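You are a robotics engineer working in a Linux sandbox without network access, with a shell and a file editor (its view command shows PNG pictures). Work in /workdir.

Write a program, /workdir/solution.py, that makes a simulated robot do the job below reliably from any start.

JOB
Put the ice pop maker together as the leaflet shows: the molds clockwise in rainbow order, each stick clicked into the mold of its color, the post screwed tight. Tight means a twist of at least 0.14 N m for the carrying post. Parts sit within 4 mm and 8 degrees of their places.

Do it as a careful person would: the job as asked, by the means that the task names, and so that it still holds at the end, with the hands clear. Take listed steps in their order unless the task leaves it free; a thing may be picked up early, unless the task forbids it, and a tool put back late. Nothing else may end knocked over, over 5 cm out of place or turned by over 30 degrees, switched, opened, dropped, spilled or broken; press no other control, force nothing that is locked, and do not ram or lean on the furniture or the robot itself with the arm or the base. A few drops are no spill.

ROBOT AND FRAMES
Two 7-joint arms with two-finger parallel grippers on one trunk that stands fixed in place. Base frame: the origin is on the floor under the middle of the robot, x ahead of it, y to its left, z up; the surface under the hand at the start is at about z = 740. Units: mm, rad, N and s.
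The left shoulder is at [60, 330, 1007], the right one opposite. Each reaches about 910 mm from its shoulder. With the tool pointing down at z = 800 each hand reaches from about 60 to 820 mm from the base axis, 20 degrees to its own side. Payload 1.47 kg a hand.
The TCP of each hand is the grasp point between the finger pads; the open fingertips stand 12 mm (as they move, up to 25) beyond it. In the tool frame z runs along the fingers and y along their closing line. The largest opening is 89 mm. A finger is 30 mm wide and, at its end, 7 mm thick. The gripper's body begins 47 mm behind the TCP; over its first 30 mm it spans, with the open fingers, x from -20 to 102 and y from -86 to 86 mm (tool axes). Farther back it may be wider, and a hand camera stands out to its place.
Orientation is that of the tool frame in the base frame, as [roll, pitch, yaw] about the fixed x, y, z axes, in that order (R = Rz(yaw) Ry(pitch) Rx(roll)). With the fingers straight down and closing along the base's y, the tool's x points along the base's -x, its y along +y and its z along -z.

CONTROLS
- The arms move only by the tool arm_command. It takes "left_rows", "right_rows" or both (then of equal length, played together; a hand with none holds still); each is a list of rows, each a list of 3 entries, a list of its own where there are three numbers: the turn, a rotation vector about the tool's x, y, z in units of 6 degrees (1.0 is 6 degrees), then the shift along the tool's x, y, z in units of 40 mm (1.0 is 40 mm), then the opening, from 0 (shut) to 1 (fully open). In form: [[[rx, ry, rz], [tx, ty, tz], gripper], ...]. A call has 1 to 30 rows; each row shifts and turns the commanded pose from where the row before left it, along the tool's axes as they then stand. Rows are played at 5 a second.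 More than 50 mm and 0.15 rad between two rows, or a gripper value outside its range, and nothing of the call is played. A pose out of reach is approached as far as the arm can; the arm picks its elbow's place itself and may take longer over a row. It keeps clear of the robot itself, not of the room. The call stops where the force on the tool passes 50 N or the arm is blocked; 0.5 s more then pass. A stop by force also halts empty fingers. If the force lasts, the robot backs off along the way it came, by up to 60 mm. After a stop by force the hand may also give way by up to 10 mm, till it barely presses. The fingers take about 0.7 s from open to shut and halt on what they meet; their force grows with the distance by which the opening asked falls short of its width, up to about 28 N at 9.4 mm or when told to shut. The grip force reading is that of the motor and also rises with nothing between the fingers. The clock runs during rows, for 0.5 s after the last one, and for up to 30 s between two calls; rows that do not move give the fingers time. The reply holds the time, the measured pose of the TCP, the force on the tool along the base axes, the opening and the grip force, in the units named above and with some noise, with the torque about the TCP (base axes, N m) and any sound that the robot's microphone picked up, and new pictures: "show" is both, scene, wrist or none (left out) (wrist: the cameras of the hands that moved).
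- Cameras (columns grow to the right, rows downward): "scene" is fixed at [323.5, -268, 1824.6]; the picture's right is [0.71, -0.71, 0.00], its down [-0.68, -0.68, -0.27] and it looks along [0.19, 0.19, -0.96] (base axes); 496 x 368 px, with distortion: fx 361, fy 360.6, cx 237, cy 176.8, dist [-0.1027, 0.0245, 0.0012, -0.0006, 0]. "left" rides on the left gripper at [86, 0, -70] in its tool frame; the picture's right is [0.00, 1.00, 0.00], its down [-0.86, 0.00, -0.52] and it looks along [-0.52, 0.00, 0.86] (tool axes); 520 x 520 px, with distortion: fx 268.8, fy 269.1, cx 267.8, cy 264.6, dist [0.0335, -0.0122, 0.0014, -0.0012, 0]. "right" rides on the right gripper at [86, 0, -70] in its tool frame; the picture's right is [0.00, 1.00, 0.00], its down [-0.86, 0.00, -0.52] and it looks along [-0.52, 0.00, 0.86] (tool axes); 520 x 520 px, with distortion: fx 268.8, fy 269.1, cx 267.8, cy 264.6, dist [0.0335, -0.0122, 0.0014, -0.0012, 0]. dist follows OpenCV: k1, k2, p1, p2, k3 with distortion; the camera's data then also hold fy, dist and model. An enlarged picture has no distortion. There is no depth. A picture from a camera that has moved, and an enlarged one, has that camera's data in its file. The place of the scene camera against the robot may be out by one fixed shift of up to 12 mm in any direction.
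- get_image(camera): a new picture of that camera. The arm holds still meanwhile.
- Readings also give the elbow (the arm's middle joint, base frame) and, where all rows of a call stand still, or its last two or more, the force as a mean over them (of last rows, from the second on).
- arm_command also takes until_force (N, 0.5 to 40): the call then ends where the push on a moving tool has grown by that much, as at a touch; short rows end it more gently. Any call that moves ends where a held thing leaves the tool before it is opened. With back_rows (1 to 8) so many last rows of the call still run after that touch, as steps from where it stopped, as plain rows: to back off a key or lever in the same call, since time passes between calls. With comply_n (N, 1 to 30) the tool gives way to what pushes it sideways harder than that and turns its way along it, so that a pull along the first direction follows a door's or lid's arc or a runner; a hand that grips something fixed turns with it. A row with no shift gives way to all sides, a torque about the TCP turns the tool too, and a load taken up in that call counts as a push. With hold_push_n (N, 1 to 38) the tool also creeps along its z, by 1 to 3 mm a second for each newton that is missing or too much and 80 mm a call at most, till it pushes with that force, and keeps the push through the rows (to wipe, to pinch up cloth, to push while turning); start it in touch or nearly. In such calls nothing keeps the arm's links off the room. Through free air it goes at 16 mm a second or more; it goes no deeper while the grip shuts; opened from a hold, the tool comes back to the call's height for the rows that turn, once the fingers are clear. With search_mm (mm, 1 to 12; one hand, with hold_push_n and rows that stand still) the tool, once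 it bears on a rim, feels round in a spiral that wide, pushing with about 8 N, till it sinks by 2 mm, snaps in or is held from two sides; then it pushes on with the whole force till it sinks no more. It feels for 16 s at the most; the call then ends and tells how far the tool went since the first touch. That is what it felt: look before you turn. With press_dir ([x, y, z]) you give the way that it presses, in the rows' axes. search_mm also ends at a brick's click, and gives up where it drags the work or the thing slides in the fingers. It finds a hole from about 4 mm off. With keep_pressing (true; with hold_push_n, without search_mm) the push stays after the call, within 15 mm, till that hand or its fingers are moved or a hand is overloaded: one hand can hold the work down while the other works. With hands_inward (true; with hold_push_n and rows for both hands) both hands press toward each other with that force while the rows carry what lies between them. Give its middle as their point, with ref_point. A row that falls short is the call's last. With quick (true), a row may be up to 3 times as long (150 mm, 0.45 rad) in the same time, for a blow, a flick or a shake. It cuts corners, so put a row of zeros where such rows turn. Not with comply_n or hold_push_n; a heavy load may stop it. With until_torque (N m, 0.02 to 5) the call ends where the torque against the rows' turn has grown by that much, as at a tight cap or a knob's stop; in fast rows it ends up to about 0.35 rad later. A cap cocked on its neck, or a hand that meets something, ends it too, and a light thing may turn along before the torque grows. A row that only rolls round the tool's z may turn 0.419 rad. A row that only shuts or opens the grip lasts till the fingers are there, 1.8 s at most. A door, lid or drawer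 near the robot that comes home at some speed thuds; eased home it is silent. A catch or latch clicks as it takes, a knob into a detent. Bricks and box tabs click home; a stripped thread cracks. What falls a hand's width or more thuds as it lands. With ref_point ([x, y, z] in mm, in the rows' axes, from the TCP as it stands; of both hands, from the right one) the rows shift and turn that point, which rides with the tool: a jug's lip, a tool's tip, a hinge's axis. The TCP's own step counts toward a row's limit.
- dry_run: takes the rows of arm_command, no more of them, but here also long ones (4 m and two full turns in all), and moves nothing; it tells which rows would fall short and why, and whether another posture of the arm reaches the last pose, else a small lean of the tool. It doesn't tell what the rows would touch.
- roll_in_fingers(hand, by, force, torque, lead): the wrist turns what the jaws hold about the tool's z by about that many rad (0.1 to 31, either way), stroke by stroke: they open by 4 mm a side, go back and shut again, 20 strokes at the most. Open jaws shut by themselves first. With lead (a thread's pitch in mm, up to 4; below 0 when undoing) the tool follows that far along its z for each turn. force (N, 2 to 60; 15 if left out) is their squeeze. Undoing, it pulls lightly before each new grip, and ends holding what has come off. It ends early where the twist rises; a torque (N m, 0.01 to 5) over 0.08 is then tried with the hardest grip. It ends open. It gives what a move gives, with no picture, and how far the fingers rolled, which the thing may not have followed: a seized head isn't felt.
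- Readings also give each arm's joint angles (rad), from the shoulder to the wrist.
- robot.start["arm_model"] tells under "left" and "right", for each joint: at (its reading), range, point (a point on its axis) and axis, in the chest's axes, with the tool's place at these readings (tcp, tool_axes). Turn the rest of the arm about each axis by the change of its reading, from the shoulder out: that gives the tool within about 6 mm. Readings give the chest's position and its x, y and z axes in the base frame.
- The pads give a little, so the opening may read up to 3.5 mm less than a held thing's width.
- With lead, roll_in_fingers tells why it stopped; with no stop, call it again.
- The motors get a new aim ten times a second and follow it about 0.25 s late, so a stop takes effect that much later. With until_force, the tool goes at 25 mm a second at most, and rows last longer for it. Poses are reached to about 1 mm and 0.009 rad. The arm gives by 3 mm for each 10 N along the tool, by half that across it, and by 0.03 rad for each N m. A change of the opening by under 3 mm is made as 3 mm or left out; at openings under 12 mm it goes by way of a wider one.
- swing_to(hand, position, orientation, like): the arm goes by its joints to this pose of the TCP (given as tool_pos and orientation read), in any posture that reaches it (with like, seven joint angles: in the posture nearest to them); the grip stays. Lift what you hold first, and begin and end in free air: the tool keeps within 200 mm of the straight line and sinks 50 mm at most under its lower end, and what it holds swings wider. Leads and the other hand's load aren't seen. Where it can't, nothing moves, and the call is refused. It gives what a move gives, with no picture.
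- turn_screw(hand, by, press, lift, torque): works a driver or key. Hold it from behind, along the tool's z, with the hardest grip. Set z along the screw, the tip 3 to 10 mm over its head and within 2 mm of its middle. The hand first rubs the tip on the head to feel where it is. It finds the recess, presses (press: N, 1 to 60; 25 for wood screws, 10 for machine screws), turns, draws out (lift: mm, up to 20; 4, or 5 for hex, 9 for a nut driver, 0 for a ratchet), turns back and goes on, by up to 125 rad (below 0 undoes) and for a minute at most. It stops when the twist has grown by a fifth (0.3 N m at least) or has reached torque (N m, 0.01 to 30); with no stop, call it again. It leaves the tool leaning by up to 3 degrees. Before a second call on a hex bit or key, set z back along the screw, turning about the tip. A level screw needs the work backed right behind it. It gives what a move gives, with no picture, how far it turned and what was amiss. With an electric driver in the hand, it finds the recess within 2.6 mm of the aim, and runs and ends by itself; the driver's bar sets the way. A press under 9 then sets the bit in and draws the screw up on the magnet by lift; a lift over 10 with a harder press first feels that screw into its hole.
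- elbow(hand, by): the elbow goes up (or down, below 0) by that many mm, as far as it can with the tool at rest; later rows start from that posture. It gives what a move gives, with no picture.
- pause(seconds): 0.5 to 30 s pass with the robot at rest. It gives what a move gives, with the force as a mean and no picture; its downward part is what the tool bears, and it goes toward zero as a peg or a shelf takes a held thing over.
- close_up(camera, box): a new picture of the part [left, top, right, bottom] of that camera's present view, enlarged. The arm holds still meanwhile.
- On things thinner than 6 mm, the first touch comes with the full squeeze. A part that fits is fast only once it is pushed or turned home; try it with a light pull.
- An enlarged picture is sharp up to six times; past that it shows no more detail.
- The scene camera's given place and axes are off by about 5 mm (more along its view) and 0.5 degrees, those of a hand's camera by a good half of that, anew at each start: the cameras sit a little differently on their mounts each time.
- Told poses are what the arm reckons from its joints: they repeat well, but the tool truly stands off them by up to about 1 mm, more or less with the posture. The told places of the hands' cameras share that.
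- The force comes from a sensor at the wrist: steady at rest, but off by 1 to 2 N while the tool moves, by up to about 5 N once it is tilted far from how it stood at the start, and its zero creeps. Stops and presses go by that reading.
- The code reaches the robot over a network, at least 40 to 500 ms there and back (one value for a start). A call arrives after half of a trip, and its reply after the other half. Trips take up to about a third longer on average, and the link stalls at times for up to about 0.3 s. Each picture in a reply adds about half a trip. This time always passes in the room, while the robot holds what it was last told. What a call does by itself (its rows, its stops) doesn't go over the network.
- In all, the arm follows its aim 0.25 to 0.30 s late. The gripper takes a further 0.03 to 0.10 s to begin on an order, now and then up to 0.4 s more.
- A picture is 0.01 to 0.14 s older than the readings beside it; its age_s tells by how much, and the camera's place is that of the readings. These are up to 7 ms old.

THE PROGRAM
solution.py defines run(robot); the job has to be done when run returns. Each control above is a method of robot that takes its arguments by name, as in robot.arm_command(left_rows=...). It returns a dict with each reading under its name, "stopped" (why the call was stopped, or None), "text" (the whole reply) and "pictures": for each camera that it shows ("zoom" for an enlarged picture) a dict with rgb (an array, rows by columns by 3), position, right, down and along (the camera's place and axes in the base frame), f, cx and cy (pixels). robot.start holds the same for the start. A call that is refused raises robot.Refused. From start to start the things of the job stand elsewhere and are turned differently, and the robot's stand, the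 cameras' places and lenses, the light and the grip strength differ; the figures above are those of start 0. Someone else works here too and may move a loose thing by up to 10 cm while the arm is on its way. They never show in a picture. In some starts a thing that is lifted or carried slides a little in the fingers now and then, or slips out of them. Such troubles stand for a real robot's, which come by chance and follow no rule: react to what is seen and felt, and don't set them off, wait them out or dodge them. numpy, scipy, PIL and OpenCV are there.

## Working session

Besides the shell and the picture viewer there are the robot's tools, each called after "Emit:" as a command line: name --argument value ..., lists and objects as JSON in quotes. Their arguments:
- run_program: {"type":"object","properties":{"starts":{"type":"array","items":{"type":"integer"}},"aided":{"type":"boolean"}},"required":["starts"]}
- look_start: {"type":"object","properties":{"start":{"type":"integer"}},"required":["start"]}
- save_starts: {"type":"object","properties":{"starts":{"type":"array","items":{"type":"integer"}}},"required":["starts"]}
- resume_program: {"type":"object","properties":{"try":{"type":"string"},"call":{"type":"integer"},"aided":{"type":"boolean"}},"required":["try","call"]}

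Start 0 reads:
time: 0.0
left_tool_pos: [438.7, 147.0, 1063.1]
left_orientation: [3.141, -0.001, -3.14]
left_force: [0.0, 0.0, 0.0]
left_wrist_torque: [0.0, 0.0, 0.0]
left_finger_gap: 88.7
left_finger_force: 0.1
left_joint angles: [0.724, -0.204, -0.246, 1.976, -0.049, 1.367, -2.646]
left_elbow: [61.0, 346.1, 1303.9]
right_tool_pos: [450.8, -291.9, 1028.8]
right_orientation: [-3.141, 0.0, 3.142]
right_force: [0.0, 0.0, 0.0]
right_wrist_torque: [0.0, 0.0, 0.0]
right_finger_gap: 88.7
right_finger_force: 0.0
right_joint angles: [1.159, -0.496, -0.873, 2.143, -0.382, 1.349, -2.704]
right_elbow: [53.1, -446.9, 1280.9]
chest position: [-0.1, -0.1, 1007.0]
chest axes: [[1.0, 0.0004, 0.0], [-0.0004, 1.0, 0.0], [0.0, 0.0, 1.0]]
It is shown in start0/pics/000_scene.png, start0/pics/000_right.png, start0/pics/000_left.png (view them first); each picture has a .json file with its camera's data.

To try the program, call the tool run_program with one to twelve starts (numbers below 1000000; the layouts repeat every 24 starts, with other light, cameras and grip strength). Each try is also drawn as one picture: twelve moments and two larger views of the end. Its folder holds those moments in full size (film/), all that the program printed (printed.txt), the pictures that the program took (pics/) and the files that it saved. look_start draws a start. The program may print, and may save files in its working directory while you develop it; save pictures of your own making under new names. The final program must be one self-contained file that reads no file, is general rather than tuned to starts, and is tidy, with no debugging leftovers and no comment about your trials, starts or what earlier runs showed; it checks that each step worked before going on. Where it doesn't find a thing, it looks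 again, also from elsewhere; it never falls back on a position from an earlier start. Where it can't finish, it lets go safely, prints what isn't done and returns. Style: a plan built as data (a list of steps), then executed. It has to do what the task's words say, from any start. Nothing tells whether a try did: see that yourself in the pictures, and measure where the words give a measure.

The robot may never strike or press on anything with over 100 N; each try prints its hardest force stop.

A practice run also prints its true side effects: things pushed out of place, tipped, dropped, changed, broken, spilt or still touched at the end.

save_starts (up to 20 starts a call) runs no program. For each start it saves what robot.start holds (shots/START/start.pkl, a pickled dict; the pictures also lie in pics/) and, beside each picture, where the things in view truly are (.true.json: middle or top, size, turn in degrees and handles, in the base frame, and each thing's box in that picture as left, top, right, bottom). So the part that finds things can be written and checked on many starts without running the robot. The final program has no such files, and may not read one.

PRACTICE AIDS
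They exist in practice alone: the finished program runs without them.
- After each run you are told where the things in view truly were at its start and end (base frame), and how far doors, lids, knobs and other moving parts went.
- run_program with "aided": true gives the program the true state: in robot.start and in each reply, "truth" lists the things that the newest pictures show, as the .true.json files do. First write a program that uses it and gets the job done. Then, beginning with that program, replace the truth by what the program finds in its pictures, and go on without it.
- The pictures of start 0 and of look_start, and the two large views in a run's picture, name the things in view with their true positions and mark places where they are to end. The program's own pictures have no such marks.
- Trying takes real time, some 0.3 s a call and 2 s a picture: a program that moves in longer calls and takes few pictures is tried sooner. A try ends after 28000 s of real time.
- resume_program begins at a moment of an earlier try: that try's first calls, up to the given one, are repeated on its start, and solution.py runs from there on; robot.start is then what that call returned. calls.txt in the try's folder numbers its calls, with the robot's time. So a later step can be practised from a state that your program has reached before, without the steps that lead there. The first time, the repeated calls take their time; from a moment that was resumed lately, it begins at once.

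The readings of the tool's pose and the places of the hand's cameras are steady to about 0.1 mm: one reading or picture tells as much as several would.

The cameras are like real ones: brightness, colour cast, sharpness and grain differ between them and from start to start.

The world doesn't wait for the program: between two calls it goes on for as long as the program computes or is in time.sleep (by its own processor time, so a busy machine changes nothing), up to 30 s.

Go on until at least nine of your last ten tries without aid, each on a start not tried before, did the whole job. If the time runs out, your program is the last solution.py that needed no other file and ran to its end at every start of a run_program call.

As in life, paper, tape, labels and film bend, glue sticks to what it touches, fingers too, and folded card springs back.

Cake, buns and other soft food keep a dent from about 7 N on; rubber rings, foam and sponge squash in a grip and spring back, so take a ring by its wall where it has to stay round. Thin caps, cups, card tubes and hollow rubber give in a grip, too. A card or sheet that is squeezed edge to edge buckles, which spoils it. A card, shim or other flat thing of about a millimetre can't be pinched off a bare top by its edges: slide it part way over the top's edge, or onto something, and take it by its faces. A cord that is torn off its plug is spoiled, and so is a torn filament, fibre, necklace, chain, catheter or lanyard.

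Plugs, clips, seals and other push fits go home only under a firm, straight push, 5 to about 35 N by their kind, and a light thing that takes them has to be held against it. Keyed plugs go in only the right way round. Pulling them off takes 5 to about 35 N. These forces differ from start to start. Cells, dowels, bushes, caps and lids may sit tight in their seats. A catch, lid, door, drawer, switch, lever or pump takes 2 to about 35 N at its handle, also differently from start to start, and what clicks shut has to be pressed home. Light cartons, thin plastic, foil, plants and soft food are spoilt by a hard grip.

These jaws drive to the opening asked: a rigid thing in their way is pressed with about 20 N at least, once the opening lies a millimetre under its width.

```bash
cd /workdir; ls -laR . | head -50; cat start0/pics/*.json; nproc; free -g; python3 -c "import cv2, numpy, scipy; print(cv2.__version__, numpy.__version__, scipy.__version__)"; pip list 2>/dev/null | head -100
```

```text
.:
total 16
drwxr-xr-x  4 agent agent 4096 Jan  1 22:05 .
drwxr-xr-x 22 root  root  4096 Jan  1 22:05 ..
drwxr-xr-x  2 agent agent 4096 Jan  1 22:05 pics
drwxr-xr-x  3 agent agent 4096 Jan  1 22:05 start0

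./pics:
total 8
drwxr-xr-x 2 agent agent 4096 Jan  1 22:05 .
drwxr-xr-x 4 agent agent 4096 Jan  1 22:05 ..

./start0:
total 12
drwxr-xr-x 3 agent agent 4096 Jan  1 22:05 .
drwxr-xr-x 4 agent agent 4096 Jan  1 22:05 ..
drwxr-xr-x 2 agent agent 4096 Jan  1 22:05 pics

./start0/pics:
total 984
drwxr-xr-x 2 agent agent   4096 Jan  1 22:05 .
drwxr-xr-x 3 agent agent   4096 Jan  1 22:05 ..
-rw-r--r-- 1 agent agent    273 Jan  1  1970 000_left.json
-rw-r--r-- 1 agent agent 314914 Jan  1  1970 000_left.png
-rw-r--r-- 1 agent agent    274 Jan  1  1970 000_right.json
-rw-r--r-- 1 agent agent 391937 Jan  1  1970 000_right.png
-rw-r--r-- 1 agent agent    275 Jan  1  1970 000_scene.json
-rw-r--r-- 1 agent agent 275297 Jan  1  1970 000_scene.png
{"position": [352.3, 146.5, 1132.7], "right": [-0.0034, 1.0, -0.0005], "down": [0.8559, 0.0031, 0.5172], "along": [0.5172, 0.0013, -0.8559], "f": 268.8, "cx": 267.8, "cy": 264.6, "fy": 269.1, "dist": [0.0335, -0.0122, 0.0014, -0.0012, 0], "model": "radial", "age_s": 0.114}{"position": [365.9, -292.1, 1098.4], "right": [-0.0006, 1.0, -0.0008], "down": [0.8551, 0.0009, 0.5185], "along": [0.5185, -0.0003, -0.8551], "f": 268.8, "cx": 267.8, "cy": 264.6, "fy": 269.1, "dist": [0.0335, -0.0122, 0.0014, -0.0012, 0], "model": "radial", "age_s": 0.11}{"position": [323.5, -268.0, 1824.6], "right": [0.7067, -0.7075, 0.0], "down": [-0.6817, -0.681, -0.2675], "along": [0.1893, 0.1891, -0.9636], "f": 361.0, "cx": 237.0, "cy": 176.8, "fy": 360.6, "dist": [-0.1027, 0.0245, 0.0012, -0.0006, 0], "model": "radial", "age_s": 0.111}2
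               total        used        free      shared  buff/cache   available
Mem:               3           0           3           0           0           3
Swap:              0           0           0
4.12.0 2.3.5 1.16.1
```

View /workdir/start0/pics/000_scene.png

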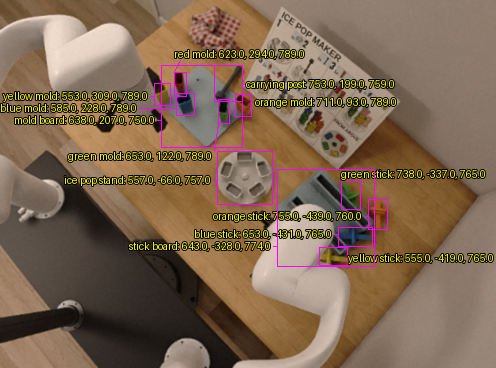

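View /workdir/start0/pics/000_right.png

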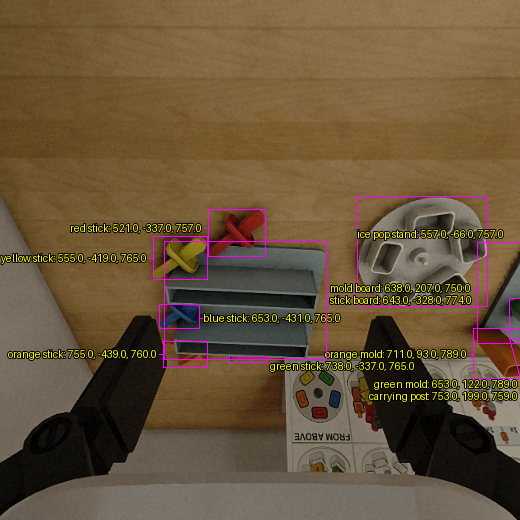

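View /workdir/start0/pics/000_left.png

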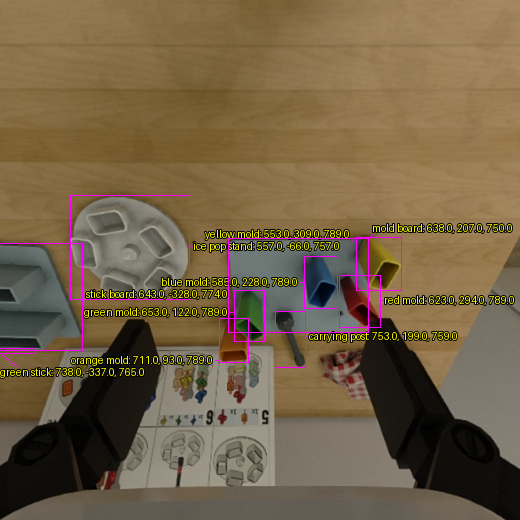

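Emit:
save_starts --starts '[0,1,2,3,4,5,6,7,8,9,10,11,12,13,14,15,16,17,18,19]'

```text
shots/0: start.pkl, pics/000_scene.true.json, pics/000_right.true.json, pics/000_left.true.json
shots/1: start.pkl, pics/000_scene.true.json, pics/000_right.true.json, pics/000_left.true.json
shots/2: start.pkl, pics/000_scene.true.json, pics/000_right.true.json, pics/000_left.true.json
shots/3: start.pkl, pics/000_scene.true.json, pics/000_right.true.json, pics/000_left.true.json
shots/4: start.pkl, pics/000_scene.true.json, pics/000_right.true.json, pics/000_left.true.json
shots/5: start.pkl, pics/000_scene.true.json, pics/000_right.true.json, pics/000_left.true.json
shots/6: start.pkl, pics/000_scene.true.json, pics/000_right.true.json, pics/000_left.true.json
shots/7: start.pkl, pics/000_scene.true.json, pics/000_right.true.json, pics/000_left.true.json
shots/8: start.pkl, pics/000_scene.true.json, pics/000_right.true.json, pics/000_left.true.json
shots/9: start.pkl, pics/000_scene.true.json, pics/000_right.true.json, pics/000_left.true.json
shots/10: start.pkl, pics/000_scene.true.json, pics/000_right.true.json, pics/000_left.true.json
shots/11: start.pkl, pics/000_scene.true.json, pics/000_right.true.json, pics/000_left.true.json
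shots/12: start.pkl, pics/000_scene.true.json, pics/000_right.true.json, pics/000_left.true.json
shots/13: start.pkl, pics/000_scene.true.json, pics/000_right.true.json, pics/000_left.true.json
shots/14: start.pkl, pics/000_scene.true.json, pics/000_right.true.json, pics/000_left.true.json
shots/15: start.pkl, pics/000_scene.true.json, pics/000_right.true.json, pics/000_left.true.json
shots/16: start.pkl, pics/000_scene.true.json, pics/000_right.true.json, pics/000_left.true.json
shots/17: start.pkl, pics/000_scene.true.json, pics/000_right.true.json, pics/000_left.true.json
shots/18: start.pkl, pics/000_scene.true.json, pics/000_right.true.json, pics/000_left.true.json
shots/19: start.pkl, pics/000_scene.true.json, pics/000_right.true.json, pics/000_left.true.json
```

Emit:
save_starts --starts '[20,21,22,23,24,25,26,27]'

```text
shots/20: start.pkl, pics/000_scene.true.json, pics/000_right.true.json, pics/000_left.true.json
shots/21: start.pkl, pics/000_scene.true.json, pics/000_right.true.json, pics/000_left.true.json
shots/22: start.pkl, pics/000_scene.true.json, pics/000_right.true.json, pics/000_left.true.json
shots/23: start.pkl, pics/000_scene.true.json, pics/000_right.true.json, pics/000_left.true.json
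shots/24: start.pkl, pics/000_scene.true.json, pics/000_right.true.json, pics/000_left.true.json
shots/25: start.pkl, pics/000_scene.true.json, pics/000_right.true.json, pics/000_left.true.json
shots/26: start.pkl, pics/000_scene.true.json, pics/000_right.true.json, pics/000_left.true.json
shots/27: start.pkl, pics/000_scene.true.json, pics/000_right.true.json, pics/000_left.true.json
```

```bash
cd /workdir; ls shots/0/pics; cat shots/0/pics/000_scene.true.json; echo; cat shots/0/pics/000_right.true.json; python3 -c "
import pickle
d=pickle.load(open('shots/0/start.pkl','rb'))
for k,v in d.items():
    if k=='pictures':
        for c,p in v.items(): print(c,{a:(b if a!='rgb' else b.shape) for a,b in p.items()})
    else: print(k,v)
"
```

```text
000_left.json
000_left.png
000_left.true.json
000_right.json
000_right.png
000_right.true.json
000_scene.json
000_scene.png
000_scene.true.json
{"time_s": 0.0, "things": [{"name": "ice pop stand", "centre": [557.0, -66.0, 757.0], "size": [174.0, 174.0, 34.0], "yaw": 28.0, "tilt": 0, "foot_top_z": [740.0, 774.0], "box": [217, 151, 272, 204]}, {"name": "red mold", "centre": [623.0, 294.0, 789.0], "size": [46.0, 28.0, 80.0], "yaw": 47.0, "tilt": 0, "foot_top_z": [749.0, 829.0], "box": [174, 72, 186, 96]}, {"name": "orange mold", "centre": [711.0, 93.0, 789.0], "size": [46.0, 28.0, 80.0], "yaw": 97.0, "tilt": 0, "foot_top_z": [749.0, 829.0], "box": [235, 94, 251, 116]}, {"name": "yellow mold", "centre": [553.0, 309.0, 789.0], "size": [46.0, 28.0, 80.0], "yaw": -15.0, "tilt": 0, "foot_top_z": [749.0, 829.0], "box": [154, 83, 170, 105]}, {"name": "green mold", "centre": [653.0, 122.0, 789.0], "size": [46.0, 28.0, 80.0], "yaw": -142.0, "tilt": 0, "foot_top_z": [749.0, 829.0], "box": [218, 99, 229, 123]}, {"name": "blue mold", "centre":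 [585.0, 228.0, 789.0], "size": [46.0, 28.0, 80.0], "yaw": 159.0, "tilt": 0, "foot_top_z": [749.0, 829.0], "box": [176, 93, 194, 115]}, {"name": "red stick", "centre": [521.0, -337.0, 757.0], "size": [51.0, 33.0, 99.0], "yaw": -141.0, "tilt": 90, "foot_top_z": [740.0, 773.0]}, {"name": "orange stick", "centre": [755.0, -439.0, 760.0], "size": [51.0, 33.0, 99.0], "yaw": 125.0, "tilt": 106, "foot_top_z": [730.0, 789.0], "box": [368, 199, 387, 229]}, {"name": "yellow stick", "centre": [555.0, -419.0, 765.0], "size": [51.0, 33.0, 99.0], "yaw": -144.0, "tilt": 90, "foot_top_z": [749.0, 782.0], "box": [319, 247, 347, 265]}, {"name": "green stick", "centre": [738.0, -337.0, 765.0], "size": [51.0, 33.0, 99.0], "yaw": -25.0, "tilt": 90, "foot_top_z": [749.0, 782.0], "box": [341, 180, 360, 209]}, {"name": "blue stick", "centre": [653.0, -431.0, 765.0], "size": [51.0, 33.0, 99.0], "yaw": -140.0, "tilt": 90, "foot_top_z": [749.0, 782.0], "box": [338, 227, 372, 246]}, {"name": "carrying post", "centre": [753.0, 199.0, 759.0], "size": [32.0, 32.0, 148.0], "yaw": 18.0, "tilt": 84, "foot_top_z": [735.0, 783.0], "box": [214, 65, 242, 101]}, {"name": "stick board", "centre": [643.0, -328.0, 774.0], "size": [240.0, 200.0, 69.0], "yaw": -93.0, "tilt": 0, "foot_top_z": [740.0, 809.0], "box": [277, 169, 374, 266]}, {"name": "mold board", "centre": [638.0, 207.0, 750.0], "size": [240.0, 200.0, 21.0], "yaw": -90.0, "tilt": 0, "foot_top_z": [740.0, 761.0], "box": [161, 65, 242, 147]}]}
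{"time_s": 0.0, "things": [{"name": "ice pop stand", "centre": [557.0, -66.0, 757.0], "size": [174.0, 174.0, 34.0], "yaw": 28.0, "tilt": 0, "foot_top_z": [740.0, 774.0], "box": [357, 196, 487, 306]}, {"name": "red mold", "centre": [623.0, 294.0, 789.0], "size": [46.0, 28.0, 80.0], "yaw": 47.0, "tilt": 0, "foot_top_z": [749.0, 829.0]}, {"name": "orange mold", "centre": [711.0, 93.0, 789.0], "size": [46.0, 28.0, 80.0], "yaw": 97.0, "tilt": 0, "foot_top_z": [749.0, 829.0], "box": [473, 328, 536, 378]}, {"name": "yellow mold", "centre": [553.0, 309.0, 789.0], "size": [46.0, 28.0, 80.0], "yaw": -15.0, "tilt": 0, "foot_top_z": [749.0, 829.0]}, {"name": "green mold", "centre": [653.0, 122.0, 789.0], "size": [46.0, 28.0, 80.0], "yaw": -142.0, "tilt": 0, "foot_top_z": [749.0, 829.0], "box": [509, 298, 536, 338]}, {"name": "blue mold", "centre": [585.0, 228.0, 789.0], "size": [46.0, 28.0, 80.0], "yaw": 159.0, "tilt": 0, "foot_top_z": [749.0, 829.0]}, {"name": "red stick", "centre": [521.0, -337.0, 757.0], "size": [51.0, 33.0, 99.0], "yaw": -141.0, "tilt": 90, "foot_top_z": [740.0, 773.0], "box": [208, 209, 265, 256]}, {"name": "orange stick", "centre": [755.0, -439.0, 760.0], "size": [51.0, 33.0, 99.0], "yaw": 125.0, "tilt": 106, "foot_top_z": [730.0, 789.0], "box": [163, 341, 207, 367]}, {"name": "yellow stick", "centre": [555.0, -419.0, 765.0], "size": [51.0, 33.0, 99.0], "yaw": -144.0, "tilt": 90, "foot_top_z": [749.0, 782.0], "box": [153, 236, 207, 279]}, {"name": "green stick", "centre": [738.0, -337.0, 765.0], "size": [51.0, 33.0, 99.0], "yaw": -25.0, "tilt": 90, "foot_top_z": [749.0, 782.0], "box": [229, 356, 266, 362]}, {"name": "blue stick", "centre": [653.0, -431.0, 765.0], "size": [51.0, 33.0, 99.0], "yaw": -140.0, "tilt": 90, "foot_top_z": [749.0, 782.0], "box": [159,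 304, 199, 328]}, {"name": "carrying post", "centre": [753.0, 199.0, 759.0], "size": [32.0, 32.0, 148.0], "yaw": 18.0, "tilt": 84, "foot_top_z": [735.0, 783.0], "box": [521, 347, 536, 380]}, {"name": "stick board", "centre": [643.0, -328.0, 774.0], "size": [240.0, 200.0, 69.0], "yaw": -93.0, "tilt": 0, "foot_top_z": [740.0, 809.0], "box": [164, 241, 326, 359]}, {"name": "mold board", "centre": [638.0, 207.0, 750.0], "size": [240.0, 200.0, 21.0], "yaw": -90.0, "tilt": 0, "foot_top_z": [740.0, 761.0], "box": [477, 242, 536, 343]}]}stopped None
text time: 0.0
left_tool_pos: [438.7, 147.0, 1063.1]
left_orientation: [3.141, -0.001, -3.14]
left_force: [0.0, 0.0, 0.0]
left_wrist_torque: [0.0, 0.0, 0.0]
left_finger_gap: 88.7
left_finger_force: 0.1
left_joint angles: [0.724, -0.204, -0.246, 1.976, -0.049, 1.367, -2.646]
left_elbow: [61.0, 346.1, 1303.9]
right_tool_pos: [450.8, -291.9, 1028.8]
right_orientation: [-3.141, 0.0, 3.142]
right_force: [0.0, 0.0, 0.0]
right_wrist_torque: [0.0, 0.0, 0.0]
right_finger_gap: 88.7
right_finger_force: 0.0
right_joint angles: [1.159, -0.496, -0.873, 2.143, -0.382, 1.349, -2.704]
right_elbow: [53.1, -446.9, 1280.9]
chest position: [-0.1, -0.1, 1007.0]
chest axes: [[1.0, 0.0004, 0.0], [-0.0004, 1.0, 0.0], [0.0, 0.0, 1.0]]
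time 0.0
left_tool_pos [438.7, 147.0, 1063.1]
left_orientation [3.141, -0.001, -3.14]
left_force [0.0, 0.0, 0.0]
left_wrist_torque [0.0, 0.0, 0.0]
left_finger_gap 88.7
left_finger_force 0.1
left_joint angles [0.724, -0.204, -0.246, 1.976, -0.049, 1.367, -2.646]
left_elbow [61.0, 346.1, 1303.9]
right_tool_pos [450.8, -291.9, 1028.8]
right_orientation [-3.141, 0.0, 3.142]
right_force [0.0, 0.0, 0.0]
right_wrist_torque [0.0, 0.0, 0.0]
right_finger_gap 88.7
right_finger_force 0.0
right_joint angles [1.159, -0.496, -0.873, 2.143, -0.382, 1.349, -2.704]
right_elbow [53.1, -446.9, 1280.9]
chest position [-0.1, -0.1, 1007.0]
chest axes [[1.0, 0.0004, 0.0], [-0.0004, 1.0, 0.0], [0.0, 0.0, 1.0]]
scene {'position': array([ 323.5, -268. , 1824.6]), 'right': array([ 0.7067, -0.7075,  0.    ]), 'down': array([-0.6817, -0.681 , -0.2675]), 'along': array([ 0.1893,  0.1891, -0.9636]), 'f': 361.0, 'cx': 237.0, 'cy': 176.8, 'fy': 360.6, 'dist': array([-0.1027,  0.0245,  0.0012, -0.0006,  0.    ]), 'model': 'radial', 'age_s': 0.111, 'rgb': (368, 496, 3)}
right {'position': array([ 365.9, -292.1, 1098.4]), 'right': array([-6.e-04,  1.e+00, -8.e-04]), 'down': array([0.8551, 0.0009, 0.5185]), 'along': array([ 5.185e-01, -3.000e-04, -8.551e-01]), 'f': 268.8, 'cx': 267.8, 'cy': 264.6, 'fy': 269.1, 'dist': array([ 0.0335, -0.0122,  0.0014, -0.0012,  0.    ]), 'model': 'radial', 'age_s': 0.11, 'rgb': (520, 520, 3)}
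left {'position': array([ 352.3,  146.5, 1132.7]), 'right': array([-3.4e-03,  1.0e+00, -5.0e-04]), 'down': array([0.8559, 0.0031, 0.5172]), 'along': array([ 0.5172,  0.0013, -0.8559]), 'f': 268.8, 'cx': 267.8, 'cy': 264.6, 'fy': 269.1, 'dist': array([ 0.0335, -0.0122,  0.0014, -0.0012,  0.    ]), 'model': 'radial', 'age_s': 0.114, 'rgb': (520, 520, 3)}
arm_model {'left': {'at': [0.72396, -0.20403, -0.24557, 1.97519, -0.04887, 1.36642, -2.64644], 'range': [[-3.05433, 3.05433], [-2.02458, 2.05949], [-3.05433, 3.05433], [-0.05236, 3.15905], [-3.05433, 3.05433], [-1.65806, 3.10669], [-3.05433, 3.05433]], 'point': [[60.0, 330.0, 0.0], [60.0, 330.0, 0.0], [15.5, 369.3, 286.9], [61.3, 345.9, 297.2], [372.4, 183.0, 303.0], [372.4, 183.0, 303.0], [439.1, 147.0, 205.9]], 'axis': [[0.0, 0.0, -1.0], [0.6624, 0.7492, 0.0], [0.1519, -0.1343, -0.9792], [0.4641, 0.8844, -0.0493], [-0.8621, 0.4637, 0.2045], [0.4735, 0.8808, -0.0014], [0.0021, 0.0005, 1.0]], 'slides': [False, False, False, False, False, False, False], 'tcp': [438.8, 146.9, 56.1], 'tool_axes': [[-1.0, -0.0019, 0.0021], [-0.0019, 1.0, -0.0005], [-0.0021, -0.0005, -1.0]]}, 'right': {'at': [1.1582, -0.49567, -0.87197, 2.14396, -0.38293, 1.34966, -2.70264], 'range': [[-3.05433, 3.05433], [-2.02458, 2.05949], [-3.05433, 3.05433], [-0.05236, 3.15905], [-3.05433, 3.05433], [-1.65806, 3.10669], [-3.05433, 3.05433]], 'point': [[60.0, -330.0, 0.0], [60.0, -330.0, 0.0], [4.1, -457.6, 257.7], [52.9, -446.6, 273.8], [382.0, -324.3, 268.6], [382.0, -324.3, 268.6], [450.8, -292.1, 171.5]], 'axis': [[0.0, 0.0, 1.0], [-0.9161, 0.401, 0.0], [-0.1907, -0.4357, 0.8797], [-0.3192, 0.8749, 0.3641], [0.8834, 0.4139, -0.22], [-0.4243, 0.9055, -0.0004], [-0.0005, -0.0007, -1.0]], 'slides': [False, False, False, False, False, False, False], 'tcp':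 [450.7, -292.2, 21.8], 'tool_axes': [[-1.0, 0.0007, 0.0005], [0.0007, 1.0, -0.0007], [-0.0005, -0.0007, -1.0]]}}
```

```bash
cd /workdir; mkdir -p v; python3 -c "
from PIL import Image
for g in range(2):
    W=Image.new('RGB',(496*4,368*3))
    for i in range(12):
        W.paste(Image.open(f'shots/{g*12+i}/pics/000_scene.png'),((i%4)*496,(i//4)*368))
    W.save(f'v/scenes{g}.png')
"
```

```text
(no output)
```

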